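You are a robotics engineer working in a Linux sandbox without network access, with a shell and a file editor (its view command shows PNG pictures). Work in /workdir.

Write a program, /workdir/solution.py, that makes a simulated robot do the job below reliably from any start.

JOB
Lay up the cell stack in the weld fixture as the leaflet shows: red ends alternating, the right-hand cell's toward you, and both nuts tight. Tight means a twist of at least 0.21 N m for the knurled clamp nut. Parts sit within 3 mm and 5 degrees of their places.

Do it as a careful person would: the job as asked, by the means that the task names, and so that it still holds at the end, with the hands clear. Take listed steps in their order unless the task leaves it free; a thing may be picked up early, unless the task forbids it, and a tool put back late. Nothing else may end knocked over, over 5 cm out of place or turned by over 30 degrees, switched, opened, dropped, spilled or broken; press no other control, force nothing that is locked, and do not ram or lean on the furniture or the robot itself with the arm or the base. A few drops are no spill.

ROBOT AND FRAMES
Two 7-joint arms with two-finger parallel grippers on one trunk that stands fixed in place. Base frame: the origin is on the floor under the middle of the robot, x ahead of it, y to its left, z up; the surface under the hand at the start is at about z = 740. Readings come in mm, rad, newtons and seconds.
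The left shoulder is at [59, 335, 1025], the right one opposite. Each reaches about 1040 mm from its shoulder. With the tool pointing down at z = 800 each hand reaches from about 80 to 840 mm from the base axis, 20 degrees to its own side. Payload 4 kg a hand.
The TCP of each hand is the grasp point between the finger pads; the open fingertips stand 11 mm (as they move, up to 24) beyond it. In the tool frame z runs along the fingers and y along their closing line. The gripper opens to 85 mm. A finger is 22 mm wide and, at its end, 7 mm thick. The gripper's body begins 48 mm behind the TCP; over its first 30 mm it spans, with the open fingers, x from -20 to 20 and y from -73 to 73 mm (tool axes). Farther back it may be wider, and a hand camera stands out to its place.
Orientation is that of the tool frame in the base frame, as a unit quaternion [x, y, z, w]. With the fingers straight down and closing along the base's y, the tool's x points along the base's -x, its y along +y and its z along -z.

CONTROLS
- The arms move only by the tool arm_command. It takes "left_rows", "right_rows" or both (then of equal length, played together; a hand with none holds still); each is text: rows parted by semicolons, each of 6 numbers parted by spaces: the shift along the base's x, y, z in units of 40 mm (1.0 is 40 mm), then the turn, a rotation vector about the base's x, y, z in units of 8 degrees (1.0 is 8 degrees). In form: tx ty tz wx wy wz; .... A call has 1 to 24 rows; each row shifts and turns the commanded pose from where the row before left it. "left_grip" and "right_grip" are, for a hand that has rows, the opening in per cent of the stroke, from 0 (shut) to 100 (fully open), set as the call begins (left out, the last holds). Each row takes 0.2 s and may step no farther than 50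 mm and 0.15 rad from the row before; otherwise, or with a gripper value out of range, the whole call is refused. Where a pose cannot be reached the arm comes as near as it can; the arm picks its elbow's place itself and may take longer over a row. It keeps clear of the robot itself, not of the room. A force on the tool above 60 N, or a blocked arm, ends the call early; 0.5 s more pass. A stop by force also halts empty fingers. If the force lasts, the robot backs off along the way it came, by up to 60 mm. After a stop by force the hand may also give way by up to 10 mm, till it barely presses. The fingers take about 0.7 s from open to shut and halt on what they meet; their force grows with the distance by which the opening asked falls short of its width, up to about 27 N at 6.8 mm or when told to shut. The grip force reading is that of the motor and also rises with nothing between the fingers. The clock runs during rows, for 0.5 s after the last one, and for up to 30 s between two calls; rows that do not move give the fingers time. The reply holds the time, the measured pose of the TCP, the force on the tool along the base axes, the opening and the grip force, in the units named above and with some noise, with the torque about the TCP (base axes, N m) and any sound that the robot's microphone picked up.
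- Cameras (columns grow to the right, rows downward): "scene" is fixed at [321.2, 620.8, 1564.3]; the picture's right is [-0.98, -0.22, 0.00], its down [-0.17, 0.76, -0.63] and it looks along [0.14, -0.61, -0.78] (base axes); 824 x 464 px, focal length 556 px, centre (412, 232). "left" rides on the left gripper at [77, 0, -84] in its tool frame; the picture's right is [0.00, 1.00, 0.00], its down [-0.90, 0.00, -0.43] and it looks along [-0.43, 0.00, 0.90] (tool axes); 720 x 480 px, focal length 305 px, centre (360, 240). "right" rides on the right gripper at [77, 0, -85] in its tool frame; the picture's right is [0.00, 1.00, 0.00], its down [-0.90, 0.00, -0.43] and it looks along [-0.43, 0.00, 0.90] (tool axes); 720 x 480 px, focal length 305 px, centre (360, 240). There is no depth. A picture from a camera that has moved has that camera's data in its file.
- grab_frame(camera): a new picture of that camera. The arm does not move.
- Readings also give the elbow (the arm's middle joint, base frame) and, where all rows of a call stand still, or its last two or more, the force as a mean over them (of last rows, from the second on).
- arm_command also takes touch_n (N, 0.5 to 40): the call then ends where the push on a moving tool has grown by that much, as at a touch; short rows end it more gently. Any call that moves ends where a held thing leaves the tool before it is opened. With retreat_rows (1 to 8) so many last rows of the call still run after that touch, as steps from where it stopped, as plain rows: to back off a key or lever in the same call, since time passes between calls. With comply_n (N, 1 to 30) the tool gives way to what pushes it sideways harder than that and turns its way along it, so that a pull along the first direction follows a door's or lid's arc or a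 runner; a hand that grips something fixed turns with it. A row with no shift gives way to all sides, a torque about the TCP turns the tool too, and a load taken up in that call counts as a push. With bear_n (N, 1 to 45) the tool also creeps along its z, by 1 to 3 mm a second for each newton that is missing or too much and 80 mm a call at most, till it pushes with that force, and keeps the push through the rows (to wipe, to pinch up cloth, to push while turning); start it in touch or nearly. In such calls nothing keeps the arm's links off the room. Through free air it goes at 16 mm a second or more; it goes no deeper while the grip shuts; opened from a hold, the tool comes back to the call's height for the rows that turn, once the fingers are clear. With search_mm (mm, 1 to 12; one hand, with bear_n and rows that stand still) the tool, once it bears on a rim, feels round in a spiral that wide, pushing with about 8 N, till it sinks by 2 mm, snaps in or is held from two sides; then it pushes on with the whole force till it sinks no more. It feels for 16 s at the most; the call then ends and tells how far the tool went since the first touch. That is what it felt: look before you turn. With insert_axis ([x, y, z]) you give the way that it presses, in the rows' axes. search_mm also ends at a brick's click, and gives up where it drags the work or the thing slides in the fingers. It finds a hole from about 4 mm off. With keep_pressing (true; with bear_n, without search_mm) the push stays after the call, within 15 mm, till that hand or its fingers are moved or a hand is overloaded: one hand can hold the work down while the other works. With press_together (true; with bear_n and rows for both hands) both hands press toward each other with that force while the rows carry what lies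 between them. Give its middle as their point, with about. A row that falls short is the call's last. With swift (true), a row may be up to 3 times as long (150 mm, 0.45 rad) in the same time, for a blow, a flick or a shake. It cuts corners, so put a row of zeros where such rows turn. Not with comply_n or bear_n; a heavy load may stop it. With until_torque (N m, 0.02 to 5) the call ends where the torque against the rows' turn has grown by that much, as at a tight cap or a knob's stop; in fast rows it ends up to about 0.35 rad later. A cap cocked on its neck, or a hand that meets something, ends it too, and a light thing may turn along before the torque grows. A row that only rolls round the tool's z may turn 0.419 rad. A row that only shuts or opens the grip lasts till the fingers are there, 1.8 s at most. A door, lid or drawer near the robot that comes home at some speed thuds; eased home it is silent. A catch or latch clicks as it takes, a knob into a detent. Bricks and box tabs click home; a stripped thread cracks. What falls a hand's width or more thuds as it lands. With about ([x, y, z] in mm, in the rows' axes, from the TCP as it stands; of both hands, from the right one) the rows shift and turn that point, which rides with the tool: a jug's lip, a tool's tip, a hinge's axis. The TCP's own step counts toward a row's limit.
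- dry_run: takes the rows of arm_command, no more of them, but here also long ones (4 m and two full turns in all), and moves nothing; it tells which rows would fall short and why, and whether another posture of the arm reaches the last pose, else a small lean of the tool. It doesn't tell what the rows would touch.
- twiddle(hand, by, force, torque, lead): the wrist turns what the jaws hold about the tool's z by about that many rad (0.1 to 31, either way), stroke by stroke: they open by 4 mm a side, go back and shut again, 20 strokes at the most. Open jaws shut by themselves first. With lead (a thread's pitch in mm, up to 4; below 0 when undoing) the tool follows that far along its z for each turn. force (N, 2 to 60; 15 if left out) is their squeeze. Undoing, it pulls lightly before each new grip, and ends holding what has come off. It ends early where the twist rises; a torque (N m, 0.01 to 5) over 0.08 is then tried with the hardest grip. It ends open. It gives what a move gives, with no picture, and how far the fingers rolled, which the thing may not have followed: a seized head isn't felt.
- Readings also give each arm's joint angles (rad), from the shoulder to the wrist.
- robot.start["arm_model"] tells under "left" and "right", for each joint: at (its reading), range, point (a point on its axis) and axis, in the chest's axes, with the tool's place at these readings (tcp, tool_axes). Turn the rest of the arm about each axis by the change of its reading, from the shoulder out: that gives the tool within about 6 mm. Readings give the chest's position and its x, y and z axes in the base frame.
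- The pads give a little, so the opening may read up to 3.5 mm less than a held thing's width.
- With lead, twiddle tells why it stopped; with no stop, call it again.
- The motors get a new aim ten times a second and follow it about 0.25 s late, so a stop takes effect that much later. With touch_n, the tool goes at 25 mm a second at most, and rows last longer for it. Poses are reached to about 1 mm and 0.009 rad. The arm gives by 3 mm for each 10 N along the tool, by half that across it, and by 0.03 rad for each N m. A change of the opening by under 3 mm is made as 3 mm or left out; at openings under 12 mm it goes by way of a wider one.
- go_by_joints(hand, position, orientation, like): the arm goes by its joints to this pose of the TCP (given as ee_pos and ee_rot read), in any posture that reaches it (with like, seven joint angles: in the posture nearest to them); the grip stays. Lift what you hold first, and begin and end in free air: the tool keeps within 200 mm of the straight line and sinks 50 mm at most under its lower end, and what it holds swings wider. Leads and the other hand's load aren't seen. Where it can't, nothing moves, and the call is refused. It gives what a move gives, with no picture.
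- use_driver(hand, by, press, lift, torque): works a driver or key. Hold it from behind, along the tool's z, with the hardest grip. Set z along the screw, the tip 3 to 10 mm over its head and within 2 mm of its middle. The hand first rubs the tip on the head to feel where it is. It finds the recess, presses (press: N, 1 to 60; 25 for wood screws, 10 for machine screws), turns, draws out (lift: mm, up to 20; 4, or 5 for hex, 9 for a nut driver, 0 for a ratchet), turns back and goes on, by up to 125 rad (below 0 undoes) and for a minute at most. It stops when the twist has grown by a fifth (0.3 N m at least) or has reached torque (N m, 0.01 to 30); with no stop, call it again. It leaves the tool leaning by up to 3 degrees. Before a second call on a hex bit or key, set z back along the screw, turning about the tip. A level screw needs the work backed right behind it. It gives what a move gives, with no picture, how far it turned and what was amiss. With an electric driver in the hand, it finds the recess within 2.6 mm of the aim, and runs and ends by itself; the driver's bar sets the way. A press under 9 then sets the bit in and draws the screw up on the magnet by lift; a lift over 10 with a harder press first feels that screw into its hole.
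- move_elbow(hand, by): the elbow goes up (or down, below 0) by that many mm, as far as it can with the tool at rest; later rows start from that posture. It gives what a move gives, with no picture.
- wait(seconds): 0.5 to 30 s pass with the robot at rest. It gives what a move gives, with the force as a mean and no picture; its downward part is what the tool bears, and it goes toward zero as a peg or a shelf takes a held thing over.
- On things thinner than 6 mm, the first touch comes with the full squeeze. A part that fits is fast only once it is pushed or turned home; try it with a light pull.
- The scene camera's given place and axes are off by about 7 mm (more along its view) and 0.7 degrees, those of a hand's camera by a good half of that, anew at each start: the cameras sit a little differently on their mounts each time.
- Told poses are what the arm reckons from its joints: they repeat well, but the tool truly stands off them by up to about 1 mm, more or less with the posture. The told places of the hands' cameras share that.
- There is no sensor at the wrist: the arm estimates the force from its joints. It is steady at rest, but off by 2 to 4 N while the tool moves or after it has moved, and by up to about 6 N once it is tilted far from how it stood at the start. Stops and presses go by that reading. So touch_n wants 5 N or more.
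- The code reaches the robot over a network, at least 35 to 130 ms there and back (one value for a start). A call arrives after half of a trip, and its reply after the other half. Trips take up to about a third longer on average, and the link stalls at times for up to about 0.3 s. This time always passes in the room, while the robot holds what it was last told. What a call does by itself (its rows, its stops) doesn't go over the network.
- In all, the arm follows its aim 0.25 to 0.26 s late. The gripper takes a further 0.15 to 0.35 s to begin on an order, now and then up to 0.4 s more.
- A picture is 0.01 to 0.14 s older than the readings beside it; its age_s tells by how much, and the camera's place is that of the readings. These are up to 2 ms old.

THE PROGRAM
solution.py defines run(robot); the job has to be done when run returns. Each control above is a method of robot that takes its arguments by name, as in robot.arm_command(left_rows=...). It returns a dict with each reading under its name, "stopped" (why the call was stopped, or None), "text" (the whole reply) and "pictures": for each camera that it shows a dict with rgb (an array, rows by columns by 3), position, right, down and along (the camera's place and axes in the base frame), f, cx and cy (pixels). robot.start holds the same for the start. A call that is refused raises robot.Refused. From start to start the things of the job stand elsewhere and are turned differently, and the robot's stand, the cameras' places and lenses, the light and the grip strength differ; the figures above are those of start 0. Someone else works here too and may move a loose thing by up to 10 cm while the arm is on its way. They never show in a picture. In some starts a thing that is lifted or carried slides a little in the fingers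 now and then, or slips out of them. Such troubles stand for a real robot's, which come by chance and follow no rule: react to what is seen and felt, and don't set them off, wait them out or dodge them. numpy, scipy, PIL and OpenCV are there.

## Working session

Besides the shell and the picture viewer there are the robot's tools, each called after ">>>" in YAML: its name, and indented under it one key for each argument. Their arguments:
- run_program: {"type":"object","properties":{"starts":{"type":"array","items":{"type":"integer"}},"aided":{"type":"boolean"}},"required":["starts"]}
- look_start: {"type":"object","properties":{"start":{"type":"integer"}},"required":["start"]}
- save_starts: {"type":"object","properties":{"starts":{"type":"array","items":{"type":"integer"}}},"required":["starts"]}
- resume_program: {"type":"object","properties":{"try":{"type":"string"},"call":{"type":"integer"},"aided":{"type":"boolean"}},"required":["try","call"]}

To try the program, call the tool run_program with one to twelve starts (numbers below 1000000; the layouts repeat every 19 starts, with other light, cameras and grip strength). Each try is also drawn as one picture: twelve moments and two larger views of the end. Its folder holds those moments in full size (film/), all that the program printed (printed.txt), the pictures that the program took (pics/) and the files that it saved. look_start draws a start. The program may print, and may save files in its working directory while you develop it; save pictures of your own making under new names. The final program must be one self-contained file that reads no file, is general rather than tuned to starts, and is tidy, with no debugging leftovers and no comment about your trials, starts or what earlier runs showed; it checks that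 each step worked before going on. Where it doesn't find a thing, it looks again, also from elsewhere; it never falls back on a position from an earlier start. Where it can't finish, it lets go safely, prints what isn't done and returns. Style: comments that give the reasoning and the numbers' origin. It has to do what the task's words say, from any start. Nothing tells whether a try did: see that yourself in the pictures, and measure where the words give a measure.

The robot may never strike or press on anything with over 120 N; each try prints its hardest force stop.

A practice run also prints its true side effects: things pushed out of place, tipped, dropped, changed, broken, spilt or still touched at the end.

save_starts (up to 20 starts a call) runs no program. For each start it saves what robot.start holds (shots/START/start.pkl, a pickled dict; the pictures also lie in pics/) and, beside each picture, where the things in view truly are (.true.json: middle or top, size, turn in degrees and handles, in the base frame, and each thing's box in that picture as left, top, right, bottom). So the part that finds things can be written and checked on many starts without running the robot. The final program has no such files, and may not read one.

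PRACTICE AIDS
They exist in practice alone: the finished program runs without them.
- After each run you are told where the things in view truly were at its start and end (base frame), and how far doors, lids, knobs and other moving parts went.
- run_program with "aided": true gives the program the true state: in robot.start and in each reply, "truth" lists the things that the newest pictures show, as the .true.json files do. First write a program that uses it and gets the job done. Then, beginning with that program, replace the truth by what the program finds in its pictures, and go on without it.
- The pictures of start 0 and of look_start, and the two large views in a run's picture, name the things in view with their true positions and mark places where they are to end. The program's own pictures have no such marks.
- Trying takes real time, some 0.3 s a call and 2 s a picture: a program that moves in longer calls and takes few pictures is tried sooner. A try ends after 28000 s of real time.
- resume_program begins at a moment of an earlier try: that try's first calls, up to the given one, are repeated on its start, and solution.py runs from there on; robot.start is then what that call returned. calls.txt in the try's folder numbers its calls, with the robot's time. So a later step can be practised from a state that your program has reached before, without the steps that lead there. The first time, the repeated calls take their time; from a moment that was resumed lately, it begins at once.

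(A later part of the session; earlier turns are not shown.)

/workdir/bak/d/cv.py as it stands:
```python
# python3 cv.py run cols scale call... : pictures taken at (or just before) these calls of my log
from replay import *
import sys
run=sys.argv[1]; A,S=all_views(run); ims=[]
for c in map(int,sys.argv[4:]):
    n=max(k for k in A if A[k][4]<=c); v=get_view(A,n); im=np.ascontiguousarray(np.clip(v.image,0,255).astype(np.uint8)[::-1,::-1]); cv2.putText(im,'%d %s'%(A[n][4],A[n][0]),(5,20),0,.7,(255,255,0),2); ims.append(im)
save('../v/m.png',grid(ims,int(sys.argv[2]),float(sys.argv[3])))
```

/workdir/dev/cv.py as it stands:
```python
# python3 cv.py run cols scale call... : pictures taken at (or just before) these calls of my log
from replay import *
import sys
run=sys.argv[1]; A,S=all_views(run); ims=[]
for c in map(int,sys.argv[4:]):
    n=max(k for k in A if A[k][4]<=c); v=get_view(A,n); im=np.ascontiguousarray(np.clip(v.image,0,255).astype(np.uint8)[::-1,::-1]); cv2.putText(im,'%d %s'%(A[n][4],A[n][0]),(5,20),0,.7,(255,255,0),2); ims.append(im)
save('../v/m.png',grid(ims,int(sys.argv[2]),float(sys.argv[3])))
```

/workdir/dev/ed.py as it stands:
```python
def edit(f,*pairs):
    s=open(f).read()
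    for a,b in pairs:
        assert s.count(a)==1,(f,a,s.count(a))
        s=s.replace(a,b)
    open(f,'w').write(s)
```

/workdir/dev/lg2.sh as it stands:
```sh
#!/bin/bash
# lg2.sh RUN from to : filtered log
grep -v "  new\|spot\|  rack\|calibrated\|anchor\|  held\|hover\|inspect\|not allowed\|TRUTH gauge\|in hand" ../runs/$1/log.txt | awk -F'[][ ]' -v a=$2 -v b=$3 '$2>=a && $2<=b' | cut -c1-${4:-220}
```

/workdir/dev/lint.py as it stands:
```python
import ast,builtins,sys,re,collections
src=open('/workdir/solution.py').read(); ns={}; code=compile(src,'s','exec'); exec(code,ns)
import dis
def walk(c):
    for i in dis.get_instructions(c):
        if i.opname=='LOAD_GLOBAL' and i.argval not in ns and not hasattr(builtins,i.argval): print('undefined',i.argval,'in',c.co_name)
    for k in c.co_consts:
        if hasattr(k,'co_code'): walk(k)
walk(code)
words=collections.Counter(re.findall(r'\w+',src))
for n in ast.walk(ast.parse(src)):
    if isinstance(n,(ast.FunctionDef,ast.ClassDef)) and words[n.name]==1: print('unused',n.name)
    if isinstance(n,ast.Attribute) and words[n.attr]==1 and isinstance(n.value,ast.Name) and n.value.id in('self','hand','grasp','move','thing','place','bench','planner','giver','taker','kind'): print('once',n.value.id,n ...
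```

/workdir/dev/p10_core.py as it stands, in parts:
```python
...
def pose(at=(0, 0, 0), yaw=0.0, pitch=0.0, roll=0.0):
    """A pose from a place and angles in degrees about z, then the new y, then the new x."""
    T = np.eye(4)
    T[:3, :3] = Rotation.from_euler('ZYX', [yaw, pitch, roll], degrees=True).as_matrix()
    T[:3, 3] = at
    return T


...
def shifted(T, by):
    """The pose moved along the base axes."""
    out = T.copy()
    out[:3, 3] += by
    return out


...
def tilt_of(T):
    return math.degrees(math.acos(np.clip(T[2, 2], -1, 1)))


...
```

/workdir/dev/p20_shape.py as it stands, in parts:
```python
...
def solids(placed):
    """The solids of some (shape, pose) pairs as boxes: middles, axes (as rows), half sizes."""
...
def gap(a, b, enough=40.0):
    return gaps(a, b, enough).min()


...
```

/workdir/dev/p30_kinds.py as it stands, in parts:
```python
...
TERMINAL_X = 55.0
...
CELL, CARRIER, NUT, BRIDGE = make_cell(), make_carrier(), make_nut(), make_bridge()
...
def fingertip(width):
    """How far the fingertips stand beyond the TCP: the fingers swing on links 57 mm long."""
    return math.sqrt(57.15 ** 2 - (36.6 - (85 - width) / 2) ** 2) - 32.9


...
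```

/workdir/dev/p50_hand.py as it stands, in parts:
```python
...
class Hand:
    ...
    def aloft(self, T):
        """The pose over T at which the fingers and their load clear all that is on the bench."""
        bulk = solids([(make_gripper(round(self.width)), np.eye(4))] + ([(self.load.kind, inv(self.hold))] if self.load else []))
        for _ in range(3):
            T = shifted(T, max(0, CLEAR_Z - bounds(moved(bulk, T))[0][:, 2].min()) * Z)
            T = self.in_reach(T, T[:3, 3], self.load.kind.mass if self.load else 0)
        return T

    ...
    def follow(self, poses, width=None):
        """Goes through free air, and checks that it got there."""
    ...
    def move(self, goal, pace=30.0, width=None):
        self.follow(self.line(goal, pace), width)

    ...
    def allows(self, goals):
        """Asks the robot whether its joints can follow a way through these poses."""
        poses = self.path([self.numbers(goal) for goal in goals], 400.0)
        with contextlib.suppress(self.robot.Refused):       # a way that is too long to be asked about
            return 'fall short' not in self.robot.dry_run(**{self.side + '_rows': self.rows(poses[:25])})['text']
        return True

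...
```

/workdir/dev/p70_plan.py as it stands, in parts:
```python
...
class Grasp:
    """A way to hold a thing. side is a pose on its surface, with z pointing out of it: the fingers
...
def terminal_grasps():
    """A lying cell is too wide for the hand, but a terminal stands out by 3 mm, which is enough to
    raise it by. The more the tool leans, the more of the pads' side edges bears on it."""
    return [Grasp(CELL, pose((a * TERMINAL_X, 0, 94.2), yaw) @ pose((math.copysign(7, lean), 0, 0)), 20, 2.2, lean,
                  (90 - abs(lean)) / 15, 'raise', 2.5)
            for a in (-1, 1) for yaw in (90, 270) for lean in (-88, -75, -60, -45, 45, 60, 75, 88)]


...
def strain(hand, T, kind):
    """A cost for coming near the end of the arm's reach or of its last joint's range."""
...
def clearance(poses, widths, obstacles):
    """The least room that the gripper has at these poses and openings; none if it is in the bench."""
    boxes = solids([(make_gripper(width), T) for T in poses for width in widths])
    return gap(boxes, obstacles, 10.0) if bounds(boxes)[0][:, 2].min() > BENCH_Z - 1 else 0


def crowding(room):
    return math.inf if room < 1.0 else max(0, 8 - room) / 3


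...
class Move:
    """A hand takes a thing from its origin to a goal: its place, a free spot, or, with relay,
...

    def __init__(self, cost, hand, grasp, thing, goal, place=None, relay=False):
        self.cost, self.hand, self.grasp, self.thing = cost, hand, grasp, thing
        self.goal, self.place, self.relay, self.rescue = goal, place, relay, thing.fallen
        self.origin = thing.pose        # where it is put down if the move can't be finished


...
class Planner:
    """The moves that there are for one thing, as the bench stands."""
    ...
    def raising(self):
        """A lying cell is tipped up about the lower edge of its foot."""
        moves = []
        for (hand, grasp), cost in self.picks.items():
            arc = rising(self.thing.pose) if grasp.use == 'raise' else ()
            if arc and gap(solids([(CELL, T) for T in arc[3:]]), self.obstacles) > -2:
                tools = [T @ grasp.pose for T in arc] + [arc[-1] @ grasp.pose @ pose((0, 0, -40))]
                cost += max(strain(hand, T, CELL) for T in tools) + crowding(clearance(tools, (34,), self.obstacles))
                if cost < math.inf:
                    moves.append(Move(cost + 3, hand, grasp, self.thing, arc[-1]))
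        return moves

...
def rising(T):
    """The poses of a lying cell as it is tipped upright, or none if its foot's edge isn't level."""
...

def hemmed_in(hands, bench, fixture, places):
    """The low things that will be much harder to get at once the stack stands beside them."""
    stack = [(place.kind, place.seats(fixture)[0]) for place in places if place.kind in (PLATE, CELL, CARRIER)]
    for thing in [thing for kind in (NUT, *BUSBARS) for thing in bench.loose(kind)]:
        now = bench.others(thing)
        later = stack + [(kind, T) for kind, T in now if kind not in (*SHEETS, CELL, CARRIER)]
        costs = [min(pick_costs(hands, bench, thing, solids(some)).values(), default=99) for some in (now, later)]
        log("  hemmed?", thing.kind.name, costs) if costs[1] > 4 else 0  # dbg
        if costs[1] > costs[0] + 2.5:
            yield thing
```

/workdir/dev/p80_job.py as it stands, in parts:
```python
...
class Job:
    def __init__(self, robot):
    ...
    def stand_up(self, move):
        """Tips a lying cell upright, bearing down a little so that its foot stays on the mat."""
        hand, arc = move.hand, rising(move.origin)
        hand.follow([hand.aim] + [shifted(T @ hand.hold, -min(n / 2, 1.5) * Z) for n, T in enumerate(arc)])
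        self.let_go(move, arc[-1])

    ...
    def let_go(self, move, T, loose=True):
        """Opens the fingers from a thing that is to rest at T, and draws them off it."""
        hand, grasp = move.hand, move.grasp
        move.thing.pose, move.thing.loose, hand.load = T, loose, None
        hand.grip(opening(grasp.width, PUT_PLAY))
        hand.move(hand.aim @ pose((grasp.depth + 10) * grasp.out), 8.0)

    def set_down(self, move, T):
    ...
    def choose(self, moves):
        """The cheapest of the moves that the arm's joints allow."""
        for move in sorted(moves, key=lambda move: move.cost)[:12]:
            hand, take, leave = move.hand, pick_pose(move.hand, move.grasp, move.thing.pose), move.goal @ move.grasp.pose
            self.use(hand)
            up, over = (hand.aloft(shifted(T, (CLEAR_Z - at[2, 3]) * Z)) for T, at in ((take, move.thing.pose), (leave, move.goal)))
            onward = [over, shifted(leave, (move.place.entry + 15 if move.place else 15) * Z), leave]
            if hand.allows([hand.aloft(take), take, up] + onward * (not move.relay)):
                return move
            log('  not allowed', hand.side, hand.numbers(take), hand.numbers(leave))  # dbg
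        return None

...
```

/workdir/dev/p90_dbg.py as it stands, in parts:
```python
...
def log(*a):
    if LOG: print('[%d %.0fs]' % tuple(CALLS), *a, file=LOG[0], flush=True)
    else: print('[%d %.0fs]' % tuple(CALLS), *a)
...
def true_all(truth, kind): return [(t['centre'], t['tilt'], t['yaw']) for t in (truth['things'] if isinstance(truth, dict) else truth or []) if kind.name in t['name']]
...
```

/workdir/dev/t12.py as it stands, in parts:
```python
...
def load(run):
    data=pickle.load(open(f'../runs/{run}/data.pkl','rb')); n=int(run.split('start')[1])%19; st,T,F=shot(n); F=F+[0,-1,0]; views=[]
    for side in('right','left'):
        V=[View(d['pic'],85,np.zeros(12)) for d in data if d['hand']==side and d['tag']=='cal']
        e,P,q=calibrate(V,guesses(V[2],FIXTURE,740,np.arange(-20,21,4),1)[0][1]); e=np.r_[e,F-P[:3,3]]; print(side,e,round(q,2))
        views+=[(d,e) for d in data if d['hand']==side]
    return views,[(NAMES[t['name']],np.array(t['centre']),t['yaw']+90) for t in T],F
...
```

```bash
cd /workdir/dev; awk -F'[][ ]' '$2>=417 && $2<=545' ../runs/030_start43/log.txt | grep "new\|FORGET\|nut  \|not allowed" | cut -c1-170 | head -14; awk -F'[][ ]' '$2>=510 && $2<=600' ../runs/030_start46/log.txt | grep "new\|FORGET\|nut  \|not allowed" | cut -c1-170 | head -6;  python3 cv.py 030_start43 2 0.6 470 472; cp ../v/m.png ../v/a.png; python3 cv.py 030_start46 2 0.6 566 570; python3 -c "
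import cv2,numpy as np
cv2.imwrite('../v/m.png',np.vstack([cv2.imread('../v/a.png'),cv2.imread('../v/m.png')]))"
```

```text
[427 677s]   new clamp nut (598.18 -8.89 739.30 | 0.04 -0.06 -0.00) 0.66
[428 677s] left nut   left cost 1.4 place side [ 0  0 16  0  0 30] w 30 depth 11.5 lean 0 (397.19 -255.46 739.30 | 0.04 -0.05 -0.00) -> (546.53 -68.58 865.00 | 0.00 0.00 
[475 1044s]   new clamp nut (597.90 -8.73 739.16 | 0.04 -0.03 -0.00) 0.66
[484 1071s]   new clamp nut (598.08 -8.50 739.51 | 0.02 0.01 -0.00) 0.67
[493 1098s]   new clamp nut (598.24 -8.48 739.05 | 0.00 0.00 -0.00) 0.67
[502 1124s]   new clamp nut (598.17 -8.45 738.94 | 0.00 0.01 -0.00) 0.69
[511 1149s]   new clamp nut (598.16 -8.50 739.43 | -0.04 0.05 -0.00) 0.64
[520 1177s]   new clamp nut (598.57 -8.38 739.55 | 0.04 -0.03 -0.00) 0.68
[529 1204s]   new clamp nut (598.68 -8.88 740.41 | 0.03 -0.01 -0.00) 0.65
[531 1216s] STAGE clamp nut   right cost 14.0 place side [ 0  0 16  0  0  0] w 30 depth 11.5 lean -24 (598.68 -8.88 740.41 | 0.03 -0.01 -0.00) -> (326.64 -164.83 740.00 |
[518 943s]   new clamp nut (687.66 72.68 734.31 | -0.01 -0.07 0.00) 0.68
[519 943s] left nut   left cost 1.6 place side [  0   0  16   0   0 120] w 30 depth 11.5 lean 0 (477.06 47.96 739.95 | -0.02 -0.05 0.00) -> (648.04 31.62 865.00 | 0.00 0.
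[562 1215s]   new clamp nut (687.81 72.65 734.42 | -0.01 -0.01 0.00) 0.69
[571 1240s]   new clamp nut (687.87 72.46 734.05 | 0.01 -0.04 -0.00) 0.68
[580 1265s]   new clamp nut (687.82 72.42 734.24 | -0.02 -0.05 0.00) 0.69
[589 1290s]   new clamp nut (687.77 72.60 733.91 | -0.00 -0.03 -0.00) 0.69
```

View /workdir/v/m.png

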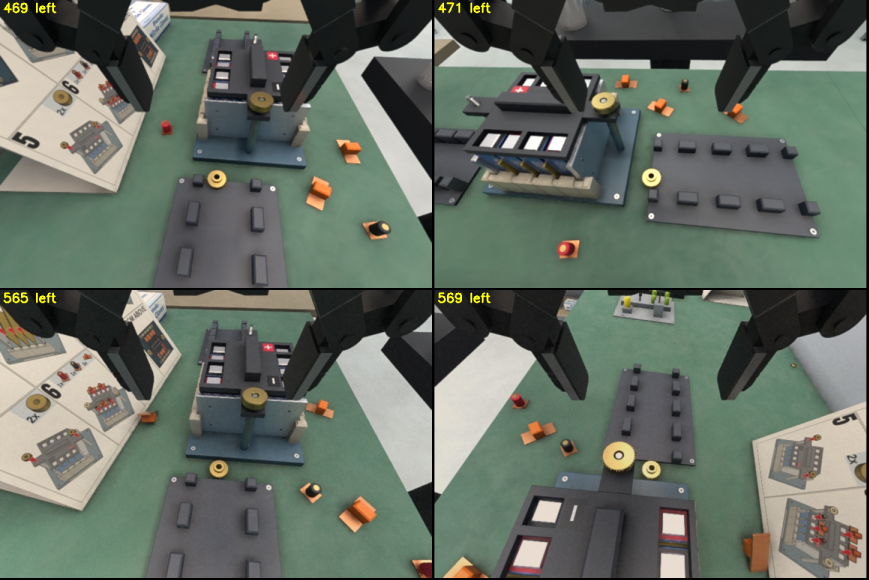

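```bash
cd /workdir/dev; n=$(grep "INJECT drop cell" ../runs/030_start45/log.txt | cut -d' ' -f1 | tr -d '['); ./lg2.sh 030_start45 $((n-12)) $((n+330)) 230 | grep "sighting\|SHOVE\|shoved\|INJECT\|RESCUE" | head -16; grep "SHOVE\|shoved" ../runs/030_start45/log.txt | cut -c1-200; sed -n '/^def make_leaflet/,/^def /p;/^def make_cell/,/^def /p' p30*.py
```

```text
[214 330s] INJECT drop cell 9 31
[226 353s]   sighting cell [675.75 113.16 740.  ] 0.16 (881.02 150.38 791.53 | 91.79 -29.42 0.40) TRUTH [([780.0, 345.0, 787.0], 0, 3.0), ([853.0, 82.0, 753.0], 90, 3.0), ([680.0, 176.0, 793.0], 0, -91.0), ([682.0, 118.0, 793.0], 
[235 403s]   sighting cell [882.04 104.91 740.  ] 0.28 (813.95 81.96 751.26 | -82.76 -0.34 -89.33) TRUTH (array([-8.07, -0.55, -4.25]), 90, 3.0)
[382 671s]   sighting cell [859.09  82.52 740.  ] 0.14 (886.95 59.99 777.45 | -89.12 -21.01 1.51) TRUTH [([648.0, -80.0, 801.0], 0, -90.0), ([853.0, 82.0, 753.0], 90, 3.0), ([648.0, -49.0, 801.0], 0, 90.0), ([647.0, -111.0, 801.0]
[415 777s]   sighting cell [814. 116. 740.] 0.22 (815.53 82.06 751.08 | -76.77 -0.14 -89.56) TRUTH (array([-8.77, -0.45, -8.95]), 90, 3.0)
[424 829s]   sighting cell [859.82  82.43 740.  ] 0.19 (886.45 156.75 762.02 | 89.04 -9.23 0.86) TRUTH [([648.0, -80.0, 801.0], 0, -90.0), ([853.0, 82.0, 753.0], 90, 3.0), ([648.0, -49.0, 801.0], 0, 90.0), ([647.0, -111.0, 801.0],
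[437 886s]   sighting cell [ 938. -416.  740.] 0.03 (1168.41 -235.60 821.03 | 37.36 -77.61 -3.06) TRUTH [([648.0, -80.0, 801.0], 0, -90.0), ([853.0, 82.0, 753.0], 90, 3.0), ([648.0, -49.0, 801.0], 0, 90.0), ([647.0, -111.0, 801.0]
[452 935s]   sighting cell [1046. -484.  740.] 0.02 (1196.65 -274.68 802.42 | 81.89 -51.56 -59.32) TRUTH [([648.0, -80.0, 801.0], 0, -90.0), ([853.0, 82.0, 753.0], 90, 3.0), ([648.0, -49.0, 801.0], 0, 90.0), ([647.0, -111.0, 801.0
[483 1007s]   sighting cell [818.  52. 740.] 0.16 (815.11 81.89 750.41 | 79.30 0.32 90.48) TRUTH (array([-8.78, -0.33, -6.23]), 90, 3.0)
[492 1058s]   sighting cell [859.82  82.31 740.  ] 0.17 (887.42 117.04 761.29 | 86.96 -10.17 0.65) TRUTH [([648.0, -80.0, 801.0], 0, -90.0), ([853.0, 82.0, 753.0], 90, 3.0), ([648.0, -49.0, 801.0], 0, 90.0), ([647.0, -111.0, 801.0
[505 1116s]   sighting cell [ 938. -416.  740.] 0.04 (1182.77 -222.85 817.57 | 57.79 -79.20 -30.16) TRUTH [([648.0, -80.0, 801.0], 0, -90.0), ([853.0, 82.0, 753.0], 90, 3.0), ([648.0, -49.0, 801.0], 0, 90.0), ([647.0, -111.0, 801.
[518 1160s]   sighting cell [1046. -532.  740.] 0.03 (963.35 -318.35 790.50 | 46.00 5.65 -1.62) TRUTH [([648.0, -80.0, 801.0], 0, -90.0), ([853.0, 82.0, 753.0], 90, 3.0), ([648.0, -49.0, 801.0], 0, 90.0), ([647.0, -111.0, 801.0], 
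def make_leaflet():
    """An A3 tent card, 424 wide, that leans back by 30 degrees from its foot line."""
    kind = Kind('leaflet', 1, 260, 360, 6.0, ('grey',))
    for z in range(0, 260, 20):
        kind.solid((0.577 * z, -215, z), (200, 215, z + 20))
    return kind


RACK_FLOOR = 5.0


def make_rack(name, half_x, half_y, height, slots):
def make_cell():
    """Its x points to the red end."""
    kind = Kind('cell', 4, 91, 360, 2.0, ('blue', 'pale', 'red', 'dark'))
    kind.mass = 0.72
    kind.block((-73.8, -13, 0), (73.8, 13, 91))
    kind.coat('blue', *kind.boxes[0], (X, -X, Y, -Y, -Z))
    kind.frame(0, 0, 91.6, 10.2, 5.1)                   # the vent
    for a, colour in ((1, 'red'), (-1, 'dark')):
        kind.frame(a * TERMINAL_X, 0, 94.2, 10, 8.6)
        kind.solid((a * 45, -8.6, 91), (a * 65, 8.6, 94.2))
        kind.edge((a * 24.15, -12, 91), (a * 24.15, 12, 91), Z, Z)
        kind.paint(colour, (a * 28, a * 40.5, a * 69.5), (-8, 8), 91)
        kind.paint('pale', (a * 51, a * 59), (-4, 4), 94.2)
    kind.paint('pale', (-19, -8, 8, 19), (-8, 0, 8), 91)
    return kind


def make_carrier():
```

```bash
cd /workdir/dev; python3 cv.py 030_start45 2 0.7 229 231 233 235; ./lg2.sh 030_start45 196 220 200 | head -8
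```

```text
[202 310s]   seated [0.57 0.52] 0.55 (0.50 -0.95 -2.15 | -0.18 -0.12 0.11) [0.55 0.52 0.43 0.26 0.14 0.32 0.32 0.3 ]
[204 315s] cell 3 from the right   left cost 3.7 place side [  0   0  91   0   0 180] w 26 depth 14.0 lean 12 (684.93 234.33 745.12 | -0.04 -0.14 -0.16) -> (649.25 -49.46 754.00 | 0.00 0.00 -179.78)
[212 326s]   gripped 26.4 33.8 [0.  0.3 2.6] (-0.22 -0.41 -0.21 | -0.12 -0.10 0.13)
[214 330s] INJECT drop cell 9 31
[217 334s] TROUBLE the cell slipped out of the fingers
```

View /workdir/v/m.png

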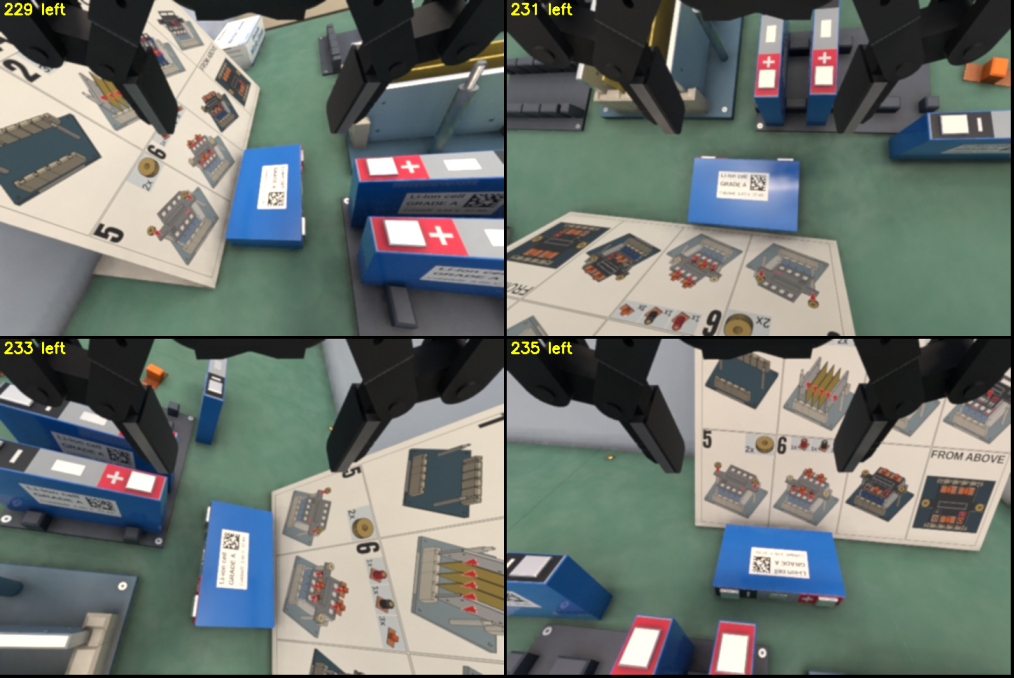

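```bash
cd /workdir/dev; cat mkresume.py; cat resume_extra.py | head -20; cat x_one.py; python3 - <<'EOF'
import pickle
for r in ('030_start42','030_start45','030_start43','030_start46'):
    S=pickle.load(open(f'../runs/{r}/snaps.pkl','rb')); print(r,sorted(S)[:45],[ (n,T[:3,3].round()) for n,T,*_ in S[min(S)]['things'] if n=='leaflet'])
EOF
cat p10*.py | sed -n 1,80p
```

```text
# python3 mkresume.py run call [extra] -> builds solution.py that continues from that snapshot
import sys,pickle,base64,zlib,os,subprocess
name,call=sys.argv[1],int(sys.argv[2]); snapf=f'/workdir/runs/{name}/snaps.pkl'
if os.path.exists(snapf):
    S=pickle.load(open(snapf,'rb'))
    if call not in S: print('have',list(S)); sys.exit(1)
    s=S[call]
else:
    from replay import *
    job,_,ns=replay(name,call); s=state_of(job); pickle.dump({call:s},open(snapf,'wb'))
blob=base64.b64encode(zlib.compress(pickle.dumps(s))).decode()
open('resume_extra.py','w').write(f'''
import base64, zlib
_init = Job.__init__
def _resumed(job, robot):
    _init(job, robot); restore(job, pickle.loads(zlib.decompress(base64.b64decode("{blob}"))))
Job.__init__ = _resumed
''')
subprocess.run(['python3','build.py','resume_extra.py',*sys.argv[3:]])

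import base64, zlib
_init = Job.__init__
def _resumed(job, robot):
    _init(job, robot); restore(job, pickle.loads(zlib.decompress(base64.b64decode("eJztmwlUE9f+xweCBhTB575gE3esisurhSpwB7BFxa3Uh8tTWaOgAdIQKiiYFAVBU5EawUpVsC7F1ioPNyoyQxXpc8P6XIo+Na5VwRIBNUrMvDszCZlJhpCe0///nPcOv3MgyZ3v3Pu539+9d+7kTBQOWzy8ECpSVe7KjrLomLilCapF8L3zCpE4SrgkJkmWKBWplL3iEmMlyR6hkfFSkUdsolgWEy6VhierlM6hUlFkfFyCTJoYKVNtVik7UEqVkh8XRUs2q4KQdFWAXYRqnSpY5R5kF+QQ5JChiuYrO0TJkiUi8iT7JV6qrEz6OE9p562aOXPmNAIG9S8IkakisgIUIw/UF+uJeqAZsMfHITAYQwyx8szX3cdOWosayoFRZzw+PhcNKYmdjSOcoaF1wnUo93GTTkVirFMpHSJFYrEqumO0E9mz6M7sfnWHpItHRijeQgL7z3P6vw31wwqyB0+W4HOxUdWqwIaba1G7z/e+qEH9wKxZt65poa4mMaWz5lUU9mJtrKQyKRgd4zXJ3+3MXLA5Q/X1nJdRYHHI4GcvoS7pJj99TE/bSKGd0X2tQfqU8JRnYaU9ZJ49LwyYj0VsaLzzOjsFC5rbdRs/JB0t2/LsZdQ788ECn7eZZGfAgLJ3FHPqfWvl/GNffRiLqg8+y3ienQJKVBHOTXfelOc+vmB/AepWr2yoGO33J0E6Drzq/dPoejC/4eCPzy+ex+bFZjvLnCRY0+gfdKEVaSj6SUFjyMXzYG6au+g01CWNyC78zjkBu6cNfSBYn4R22+HeZf+TBOB32/7Tsb/FAudxNb41EHLcqL0lOV3/JMhXTzfFNsNKf9z2Rd3YpR9hj97sdz88Igx7oi5vSgpORxsyBrhPW/oRWJu8Jo2Aug1OrinosGu+QiJieyqyBA3hdXtdPCIMJH89rk/RxZvlm3Mca8n6XD5ZfyjK32ZIpUtEYkJEuFQYCWdejEhqdYiuzEWyvvGtB6X910z8ffc5EF/9S059mAiUHvkledKL1ejNmKaew/acw6R1V5YXQF3ZiRebgpeJgLPa+UCaeBX+j+rpX5aCMOz9ocWBjRkxmGfD34qfQ+bq3dFX9vWzndkpQSQJl4bL4q3jJjTE55LW1VZF3PtZE4Dd0U3uubxmMPhBtPaNy+50tKA4z66m+2TQbckLUbKuHkyeEhGd67gDe6TJ3BAYKsN33fCMnacYiCV5RoOvHXeAB0d2nCZ1z13Wl+UH2D4OfK1B4hPcdpIzxXMnUmt/zQc4Zqw6lpg+F5vRrWl3VWE6WnL77fKLByZi8iObvOOb60Fz8dTxHXsXglGrMjcJ7n+GH90++MPrFXPBw0NPZj/vVYjlZK0BsVD3cHDJoX22QypdJFJRQgJcuIUScbhMZNXYNznBd3SQueDUpF9PbQ3Bfvz0wno7x4+xfQfTLgfuTUeLL5fWbi0JAV5l05quQt1wvWRQ48xkMPjbTKeKyjh84eWGV6MezAaH1/WdnjA7GVt8OO/qNajTfd770oSPbDd2hjXIc6IbufVk45WvhFv/HYjtGPZmesmNeJDd6Hlp0a50tFMh8eWvhYFgWekmZ7IzK0NLq6oyFoG6GaVu2WHJ+NSPkmrjb8VjX214mvJi5SJs+POwk3XkFaIoY+YJb9uN7RIhjYlaKhLS88yqr4eHn6+svV0PZjdtWTi6+SgIOtU/rPf1Wdio92eh+ndS0bq6vtPdmo9i/TPzq0ndPOm0+z/1/xho8jbfOgomo4EfRJX5R30MBo1KT4r3moVlampukWPrX3+rHNf4F9t9XWgN0ig2P33Ws2NFYS9XoeaVGt+Nwzb98mbVn3NFbRNSvesKr6myFrum8XAafvYOJt2ByoecDcIEPaK+6iJSoL09P6x3P3sHXOk53o3Urep77JubO7wxPKqor8+DuejiqcPzz9r7YZsqcyZ5fzANC9CXdSaXkvDwb39wt91JpVOkODxWIoxLlFlNvP1lHzFZ/ehb93/g5aeXL+r/ZOD+WVOwNW8jmq73VqD7PnFZM3peevm5ateL1Ir2cm3u9MneWE3ytTNbg/zxZUOHDIJ6cOVG6RZYDi4WzphI6vK7F67oOcB2T6XWIPsNL9xJNb4y7xW/MLfcs2/fvA92BWBvRtoPRXQpqCTW+8yYR1vKhcnVR8mt1KDJv2ZVDAnGGudUXZyxLQzvlR+9DerBC11DJiwHXgWSEFKXzf+qFHOz3VNnqShKKIkXi4TixKVWbf3rxHfxKs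UD7HuX7H9vy3kMvuvnePeucCp2693jRx8uS0ETaxp25ec8xq4+en//GagTe61d4dYvCEgitg3dOjcUTevnueLxlUGgIi/fYfycYDDneNp+krhQeWqzR+8/co0Vh0cut4254z+yB6RfqsH412f3cZ7yDNweXPlZZd147LO/x40Z6ShHi/yn3uBPeYZJhyR3WAt1CZf23RwSFoYdrh2+ZbkwBvVamIZmqUOx8yeis7qc8sN84t4cJ/cFkm5n8xf0sZ25U0K0SCQTSiG4Vd5omXY+ucZ0vzAtqNlpAcjqMatp/LFM32frvItq4DJb9r0/WY4J42hdj6Q+qoNvd5df7b9x63h4kd2T/7HvgprM8q6usg/fbd7tm6Ylt+/1IODs+E5/ZIPtRG6w28b90V3yT7J6/c6+2eoNPsA5v7Cu5/m88tQUz5Qns9NR/O5YshzTjaB1DYlP4yWTs8v3iHxOH9kXgwpKHvwaeDbP99T250m/T832vaqjcav2JKgJge24fLEofIlYZH1ZmNprXeRxTT04v2v9Xyr8DrYspUNjQ/8uy1+PGsoxo85wWPHeN5slg+7MxY2fjecRBA1LfbDdW5HSAV65OLYEM2TD4KeuSvvEccxbsRSuWzF/2TDrzbVHe7RHe7RHe7RHe7RHe/w/Bi+mwM4xoP+mAyNCMMIUcqJWTsjf1hMvvlt5/WT9qjsE1AoI20IPtXIbtVqE2p9X2KLVQFz4YmeLFqdwdTZxQAQAa9fw25bqaNyqM7y2tRCXrFEgKGgbgsbVphBa1za1tLt37xN324SAuKRb67KJbAH7yP1WcPUI0K8247X0hcbVIPLXrw0lhlM48GlcHBFUVRkaIv+p7Qi1wFxK4WrgGXyB4Rg1LhQ8QsGNi5NDOIVuW09i6hFXYg03Lj3cDZhk9VqYdQsECldHaV2ZuIiF0DAY1JQW0CXVBlzLoHAVlJZVzJVuEldPSS2dv8OBq6W0Fl3Rm5VQ7tJdk5trtWZaejCQUsvZhgNLXOo/h9a8hGpbz7QMcsG/evhi1ll67OrYfbsL/6BlOjMEGlfN6hs5HrhmE42rYPVNC0vUHFoGbstRNWxAIbCQ0rhadtcqyHJLLY17ikywaTTw6RFJR5UZrgD2TXCKWYfWeCajjxSujhwPZmzGEWlIHb30Q9znEMVstGqNuLSRdIdI3CqiGjezSCOnX/V0e7T/EFcPCKAFbG2jsX6esVt0srRyLcSgonm12fRQ8+najbhawW/Eby1dZTltSImuBVfP20nsJBhlpkGvp99qjLikLzr6qKHM5InOjo0LJcCAi7e0ZbSDz0CjztPzq1m4ghYtbaWOWYUCcOMaDmiYVWgIblxDJhTmVZhwTSmkM2FylxEW7tKZYOEaDbLEFVjgGg0ytPW5qSE5A40L16GlMUMmrOB2pX1oXkFoeG3hGsPVkIlWcBVMLTBkghu3I6teYyZYuHr6egMvWUwpj9DaWeD+Th3YqUP4LARXQyaYuPqxJMxwuQbxYiEAQyaYuFr4QQBXDJzHtsGYCSbub5DglYJPsJWQSmeJuxVBkuFKZ+kunQkWrhrWgSNyjZkWGFZgJm4j7LwvxMHNtMY5wcQ9D6tVb+TApTNhWshgSCALQuLKWTW7GjLBxH0NFVAOcY2zqgWXb477yICDI2wKqBKY42YacFqu30ZcAjF31zBFIa4CqFm4OovBYDhPrrFT8Ji8gHhNmONqjLh8xJmNS1iMXdyI64J0ZeMSFoPBgPMWcWO5YFx5LHF58iaLsUswmmXijiMusQis4PLWESiZO1twu5IbRLVNuHYKcoOI24TrDLe5CCsRrePi5AaRNS+tuasnNw+24NIDjJWK1t2lplofm3ARjqlmCo0ZruXKYAqchTuWY2UwBRNXgVS0XISNc4gh1TFweU2rTZcBNScuz1i/a7NWwGSzhgsIXM5kaw0XNtmBIEzXPZ0VXAWChHLcdLXiLrlHFphrmWHE1fKfW5OxcDWgui1pC+4pAmtL24IraJOgBdeWQDjuZFoJHdfdSSuh4brxaiXaccn4b8ZVLLWqZeLCNbezNS0TV2u+bJgFE9ewILVmCwu3ZVUMtQWXcw3lwmWtuRxfYDBx8dYWcmu43BBMXPYl4n8XlyPNzMZYuAILqY7ZGAtBbqHVMLxh4XJM1j+IK2ec93+By9wTt4Jr+kbGBnd1BrmiTVw7qj45e/q0gss3aGzCNbjK58bFmTstYMAUcOOSpXaIWazmxjWXUcGNa75Ho4LHjavl0rLvVVtw1VxaF25cnEtbwAJi5tUi7IWcuHourSPrE7BqA6ta04g236pSoeDGVXPhsj6ZFicFh7YVXO4Mc+Nydo0VJlzODLeCq25Ta8LFbcflsoE97pnffNmO27YNJlyuDAtwblw1h1bOjc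uVNR6Ly9UqgiurUG5ZLfkQm7JDdHhcFPUrJXfLB+6c06nH7cIks33Xx//cGa/aL+5yLPI19mVdyG3J9irQAaQOGCI8D4jbUwYef10ODgRGrj65UQH2BU1IDd6iBqMKFecOjYsDfgOPK7pNNf2GqCW0PlekZ7XU43SWrfPo1vsgwrHKTzsVA1TwWfhCRw2GIFf6XJx8BqPOclB2TIgMF4dLVZupB+6Yv32K7mH5uF2AI/UDp+Z1qCoDqqw9ZOjWyzv4WM4D7IPZ1bvi1zwGOpfuxcsP5XpT5AUy1Fhu0IGnJQX/fK9TfhndtWScv7DHX4ftLSxjd1lD/9IqehPKkTOmjnJFprKSloNhA3Jd3v0d7NfvzZ9RtBvrkZ1XethDA7wOuKSGup8AJT6pHl0vPsCywXthhx9WYCeXdJbdH38XfB/g5LrgX8XY/vB5J/vOrAPIxi9d8/wbMGRhyflnIacB8m13/heFD7E20vJtjnBj+WMM8cwqXpZWiSFd73Xv7fSSPut0dNUfcLpxyZgJb0WPsD6PBnqc2H4Xy3/SMH/DO7eAzu/2T+/PW4uWi7qkZM2/h1XfeiE4wHsKri2+/KpSWwqWlT3YfsTRH/d89NBxAriJpRY5pMbM/Bkr2nl5kGxWHTbSv2ifR53SRqfJpzkTE5JVQXbKjhJxeKSImhYzzQPK4IATq4JilA7i+ASZKlUV7buIo38tRnnd+8JtbDo60bFHxiE0EKcaFUJbYKvhCYke/wEtMg0s"))))
Job.__init__ = _resumed
# dev only: stop after the first place is filled
_conf = Job.confirm
def _conf2(job, move):
    _conf(job, move); raise SystemError('enough')
Job.confirm = _conf2
030_start42 [38, 65, 91, 120, 151, 197, 209, 237, 289, 309, 357, 388, 397, 475, 491, 507, 523, 581, 657, 733, 809, 937, 1013, 1092, 1150, 1226] [('leaflet', array([810., -88., 740.]))]
030_start45 [36, 67, 97, 127, 155, 202, 217, 267, 285, 317, 338, 343, 373, 518, 642, 777, 911, 1039, 1165, 1290, 1425, 1561, 1697, 1834, 1961, 2004] [('leaflet', array([829.,  26., 740.]))]
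030_start43 [39, 68, 94, 122, 152, 182, 193, 233, 265, 296, 323, 327, 332, 337, 341, 354, 395, 399, 417, 466, 475, 484, 493, 502, 511, 520, 548, 594, 598, 619, 633, 669, 697, 723, 754, 768, 807, 811, 816, 821, 825, 829] [('leaflet', array([ 771., -186.,  740.]))]
030_start46 [36, 52, 79, 107, 135, 161, 188, 192, 197, 201, 205, 209, 224, 259, 292, 311, 339, 370, 388, 420, 424, 429, 434, 438, 451, 491, 495, 510, 553, 562, 571, 580, 589, 598, 607, 616, 625, 634, 643, 652, 661, 670] [('leaflet', array([848., -54., 740.]))]
import collections
import contextlib
import copy
import functools
import itertools
import math

import cv2
import numpy as np
from scipy.spatial.transform import Rotation

X, Y, Z = np.eye(3)


# ---------------------------------------------------------------- poses (4 x 4, mm)

def pose(at=(0, 0, 0), yaw=0.0, pitch=0.0, roll=0.0):
    """A pose from a place and angles in degrees about z, then the new y, then the new x."""
    T = np.eye(4)
    T[:3, :3] = Rotation.from_euler('ZYX', [yaw, pitch, roll], degrees=True).as_matrix()
    T[:3, 3] = at
    return T


def nudge(six):
    """A small pose from a shift (mm) and a rotation vector (degrees)."""
    T = np.eye(4)
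    T[:3, :3] = cv2.Rodrigues(np.radians(np.array(six[3:6], float)))[0]
    T[:3, 3] = six[:3]
    return T


def inv(T):
    out = np.eye(4)
    out[:3, :3] = T[:3, :3].T
    out[:3, 3] = -T[:3, :3].T @ T[:3, 3]
    return out


def carry(T, points):
    return np.asarray(points, float) @ T[:3, :3].T + T[:3, 3]


def shifted(T, by):
    """The pose moved along the base axes."""
    out = T.copy()
    out[:3, 3] += by
    return out


def turn_of(T):
    """The rotation vector of a pose, in degrees."""
    return Rotation.from_matrix(T[:3, :3]).as_rotvec(degrees=True)


def yaw_of(T):
    return math.degrees(math.atan2(-T[0, 1], T[1, 1]))


def tilt_of(T):
    return math.degrees(math.acos(np.clip(T[2, 2], -1, 1)))


def wrap(angle, period=360.0):
    return (angle + period / 2) % period - period / 2


def norm(v):
    return float(np.linalg.norm(v))


def unit(v):
    return np.asarray(v, float) / norm(v)
```

```bash
cd /workdir/dev; cat > /tmp/e.py <<'EOF'
from ed import edit
edit('p70_plan.py', ('''    raise it by. The more the tool leans, the more of the pads' side edges bears on it."""
    return [Grasp(CELL, pose((a * TERMINAL_X, 0, 94.2), yaw) @ pose((math.copysign(7, lean), 0, 0)), 20, 2.2, lean,
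                  (90 - abs(lean)) / 15, 'raise', 2.5)
''','''    raise it by. The fingers' corners come to its middle, where it can swing between them."""
    return [Grasp(CELL, pose((a * TERMINAL_X, 0, 94.2), yaw), 20, 2.2, lean, (90 - abs(lean)) / 15, 'raise', 2.5)
'''),
('''    def __init__(self, cost, hand, grasp, thing, goal, place=None, relay=False):
        self.cost, self.hand, self.grasp, self.thing = cost, hand, grasp, thing
''','''    def __init__(self, cost, hand, grasp, thing, goal, place=None, relay=False, swing=0.0):
        self.cost, self.hand, self.grasp, self.thing, self.swing = cost, hand, grasp, thing, swing
'''),
('''            if arc and gap(solids([(CELL, T) for T in arc[3:]]), self.obstacles) > -2:
                tools = [T @ grasp.pose for T in arc] + [arc[-1] @ grasp.pose @ pose((0, 0, -40))]
                cost += max(strain(hand, T, CELL) for T in tools) + crowding(clearance(tools, (34,), self.obstacles))
                if cost < math.inf:
                    moves.append(Move(cost + 3, hand, grasp, self.thing, arc[-1]))
''','''            if not arc or gap(solids([(CELL, T) for T in arc[3:]]), self.obstacles) < -2:
                continue
            for swing in np.linspace(0, grasp.lean, 4):
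                tools = swung(arc, grasp.pose, swing)
                tools.append(shifted(tools[-1], 30 * Z))
                more = max(strain(hand, T, CELL) for T in tools) + crowding(clearance(tools, (34,), self.obstacles))
                if more < math.inf:
                    moves.append(Move(cost + more + 3 + abs(swing) / 30, hand, grasp, self.thing, arc[-1], swing=swing))
'''),
('''def hemmed_in(''','''def swung(arc, hold, swing):
    """The tool's poses along an arc, on which its lean is lessened by so many degrees about the
    fingers' corners. It bears down a little, so that the cell's foot stays on the mat."""
    corner = np.array([math.copysign(11, swing), 0, fingertip(20)])
    return [shifted(T @ hold @ pose(corner, pitch=swing * n / (len(arc) - 1)) @ pose(-corner), -min(n / 2, 1.5) * Z)
            for n, T in enumerate(arc)]


def hemmed_in('''))
edit('p80_job.py', ('''        """Tips a lying cell upright, bearing down a little so that its foot stays on the mat."""
        hand, arc = move.hand, rising(move.origin)
        hand.follow([hand.aim] + [shifted(T @ hand.hold, -min(n / 2, 1.5) * Z) for n, T in enumerate(arc)])
''','''        hand, arc = move.hand, rising(move.origin)
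        hand.follow([hand.aim] + swung(arc, hand.hold, move.swing))
'''),
('''        hand.move(hand.aim @ pose((grasp.depth + 10) * grasp.out), 8.0)
''','''        hand.move(shifted(hand.aim, (grasp.depth + 10) * (T @ grasp.side)[:3, 2]), 8.0)
'''),
('''            onward = [over, shifted(leave, (move.place.entry + 15 if move.place else 15) * Z), leave]
            if hand.allows([hand.aloft(take), take, up] + onward * (not move.relay)):
''','''            onward = [up, over, shifted(leave, (move.place.entry + 15 if move.place else 15) * Z), leave]
            if move.grasp.use == 'raise':
                onward = swung(rising(move.thing.pose), move.grasp.pose, move.swing)[5::5]
            if hand.allows([hand.aloft(take), take] + onward[:1 if move.relay else None]):
'''))
EOF
PYTHONPATH=. python3 /tmp/e.py; cat > x_piv.py <<'EOF'
# dev only: pictures along the raise, then stop
def _stand(job, move):
    hand, arc = move.hand, rising(move.origin); tools = swung(arc, hand.hold, move.swing); log('swing', move.swing)
    for k in range(0, 16, 4):
        hand.follow([hand.aim] + tools[k:k + 4]); r = job.robot.grab_frame(camera=hand.side)
        log('  raised', k + 3, 'want', round(tilt_of(arc[k + 3])), hand.width, hand.force, true_all(r.get('truth'), CELL)[:1], [t for t in true_all(r.get('truth'), CELL) if t[0][1] > 200])
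    job.let_go(move, arc[-1]); r = job.robot.grab_frame(camera=hand.side); log([t for t in true_all(r.get('truth'), CELL) if t[0][1] > 200])
    raise SystemError('enough')
Job.stand_up = _stand
_r = Planner.raising
Planner.raising = lambda p: [m for m in _r(p) if abs(m.swing) > 80]
EOF
python3 mkresume.py 030_start42 475 x_piv.py; python3 lint.py
```

```text
2501 lines
unused run
unused __getattr__
```

>>> resume_program:
  try: "030_start42"
  call: 475
  aided: true

```text
start 42: the program ran to its end; ended at 1096 s after 28 calls; force stops 0; side effects: none; picture: runs/031_start42/film.png
truly, at the start (base frame, mm): prismatic cell middle [648.0, 380.0, 787.0], turned -139.0 degrees; prismatic cell middle [682.0, 184.0, 793.0], turned -90.0 degrees; prismatic cell middle [682.0, 126.0, 793.0], turned -90.0 degrees; prismatic cell middle [682.0, 68.0, 793.0], turned -90.0 degrees; pressure plate middle [692.0, -295.0, 788.0], turned -90.0 degrees; pressure plate middle [692.0, -455.0, 788.0], turned -90.0 degrees; insulating separator middle [692.0, -333.0, 786.0], turned -90.0 degrees; insulating separator middle [692.0, -376.0, 786.0], turned -90.0 degrees; insulating separator middle [692.0, -413.0, 786.0], turned -90.0 degrees; busbar carrier middle [502.0, -409.0, 753.0], turned -85.0 degrees; bridge busbar middle [547.0, 159.0, 750.0], turned -145.0 degrees; bridge busbar middle [524.0, 54.0, 750.0], turned -173.0 degrees; bridge busbar middle [455.0, 164.0, 750.0], turned 122.0 degrees; black pole lug middle [504.0, -24.0, 751.0], turned 51.0 degrees; red pole lug middle [441.0, -48.0, 751.0], turned -123.0 degrees; knurled clamp nut middle [472.0, -123.0, 748.0], turned 51.0 degrees
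truly, at the end (base frame, mm): prismatic cell middle [581.0, 418.0, 787.0], turned -150.0 degrees; prismatic cell middle [646.0, -99.0, 801.0], turned 90.0 degrees; prismatic cell middle [648.0, -160.0, 801.0], turned 90.0 degrees; prismatic cell middle [648.0, -129.0, 801.0], turned -90.0 degrees; busbar carrier middle [502.0, -409.0, 753.0], turned -85.0 degrees; bridge busbar middle [547.0, 159.0, 750.0], turned -145.0 degrees; bridge busbar middle [524.0, 54.0, 750.0], turned -173.0 degrees; bridge busbar middle [455.0, 164.0, 750.0], turned 122.0 degrees; black pole lug middle [504.0, -24.0, 751.0], turned 51.0 degrees; knurled clamp nut middle [472.0, -123.0, 748.0], turned 51.0 degrees; coding peg middle [572.0, 565.0, 765.0], turned -90.0 degrees; socket screw middle [607.0, 620.0, 761.0], turned -90.0 degrees; socket screw middle [562.0, 620.0, 761.0], turned -90.0 degrees; stop post middle [652.0, 620.0, 762.0], turned -90.0 degrees; socket screw middle [607.0, 665.0, 761.0], turned -90.0 degrees; socket screw middle [562.0, 665.0, 761.0], turned -90.0 degrees
CRASH
```

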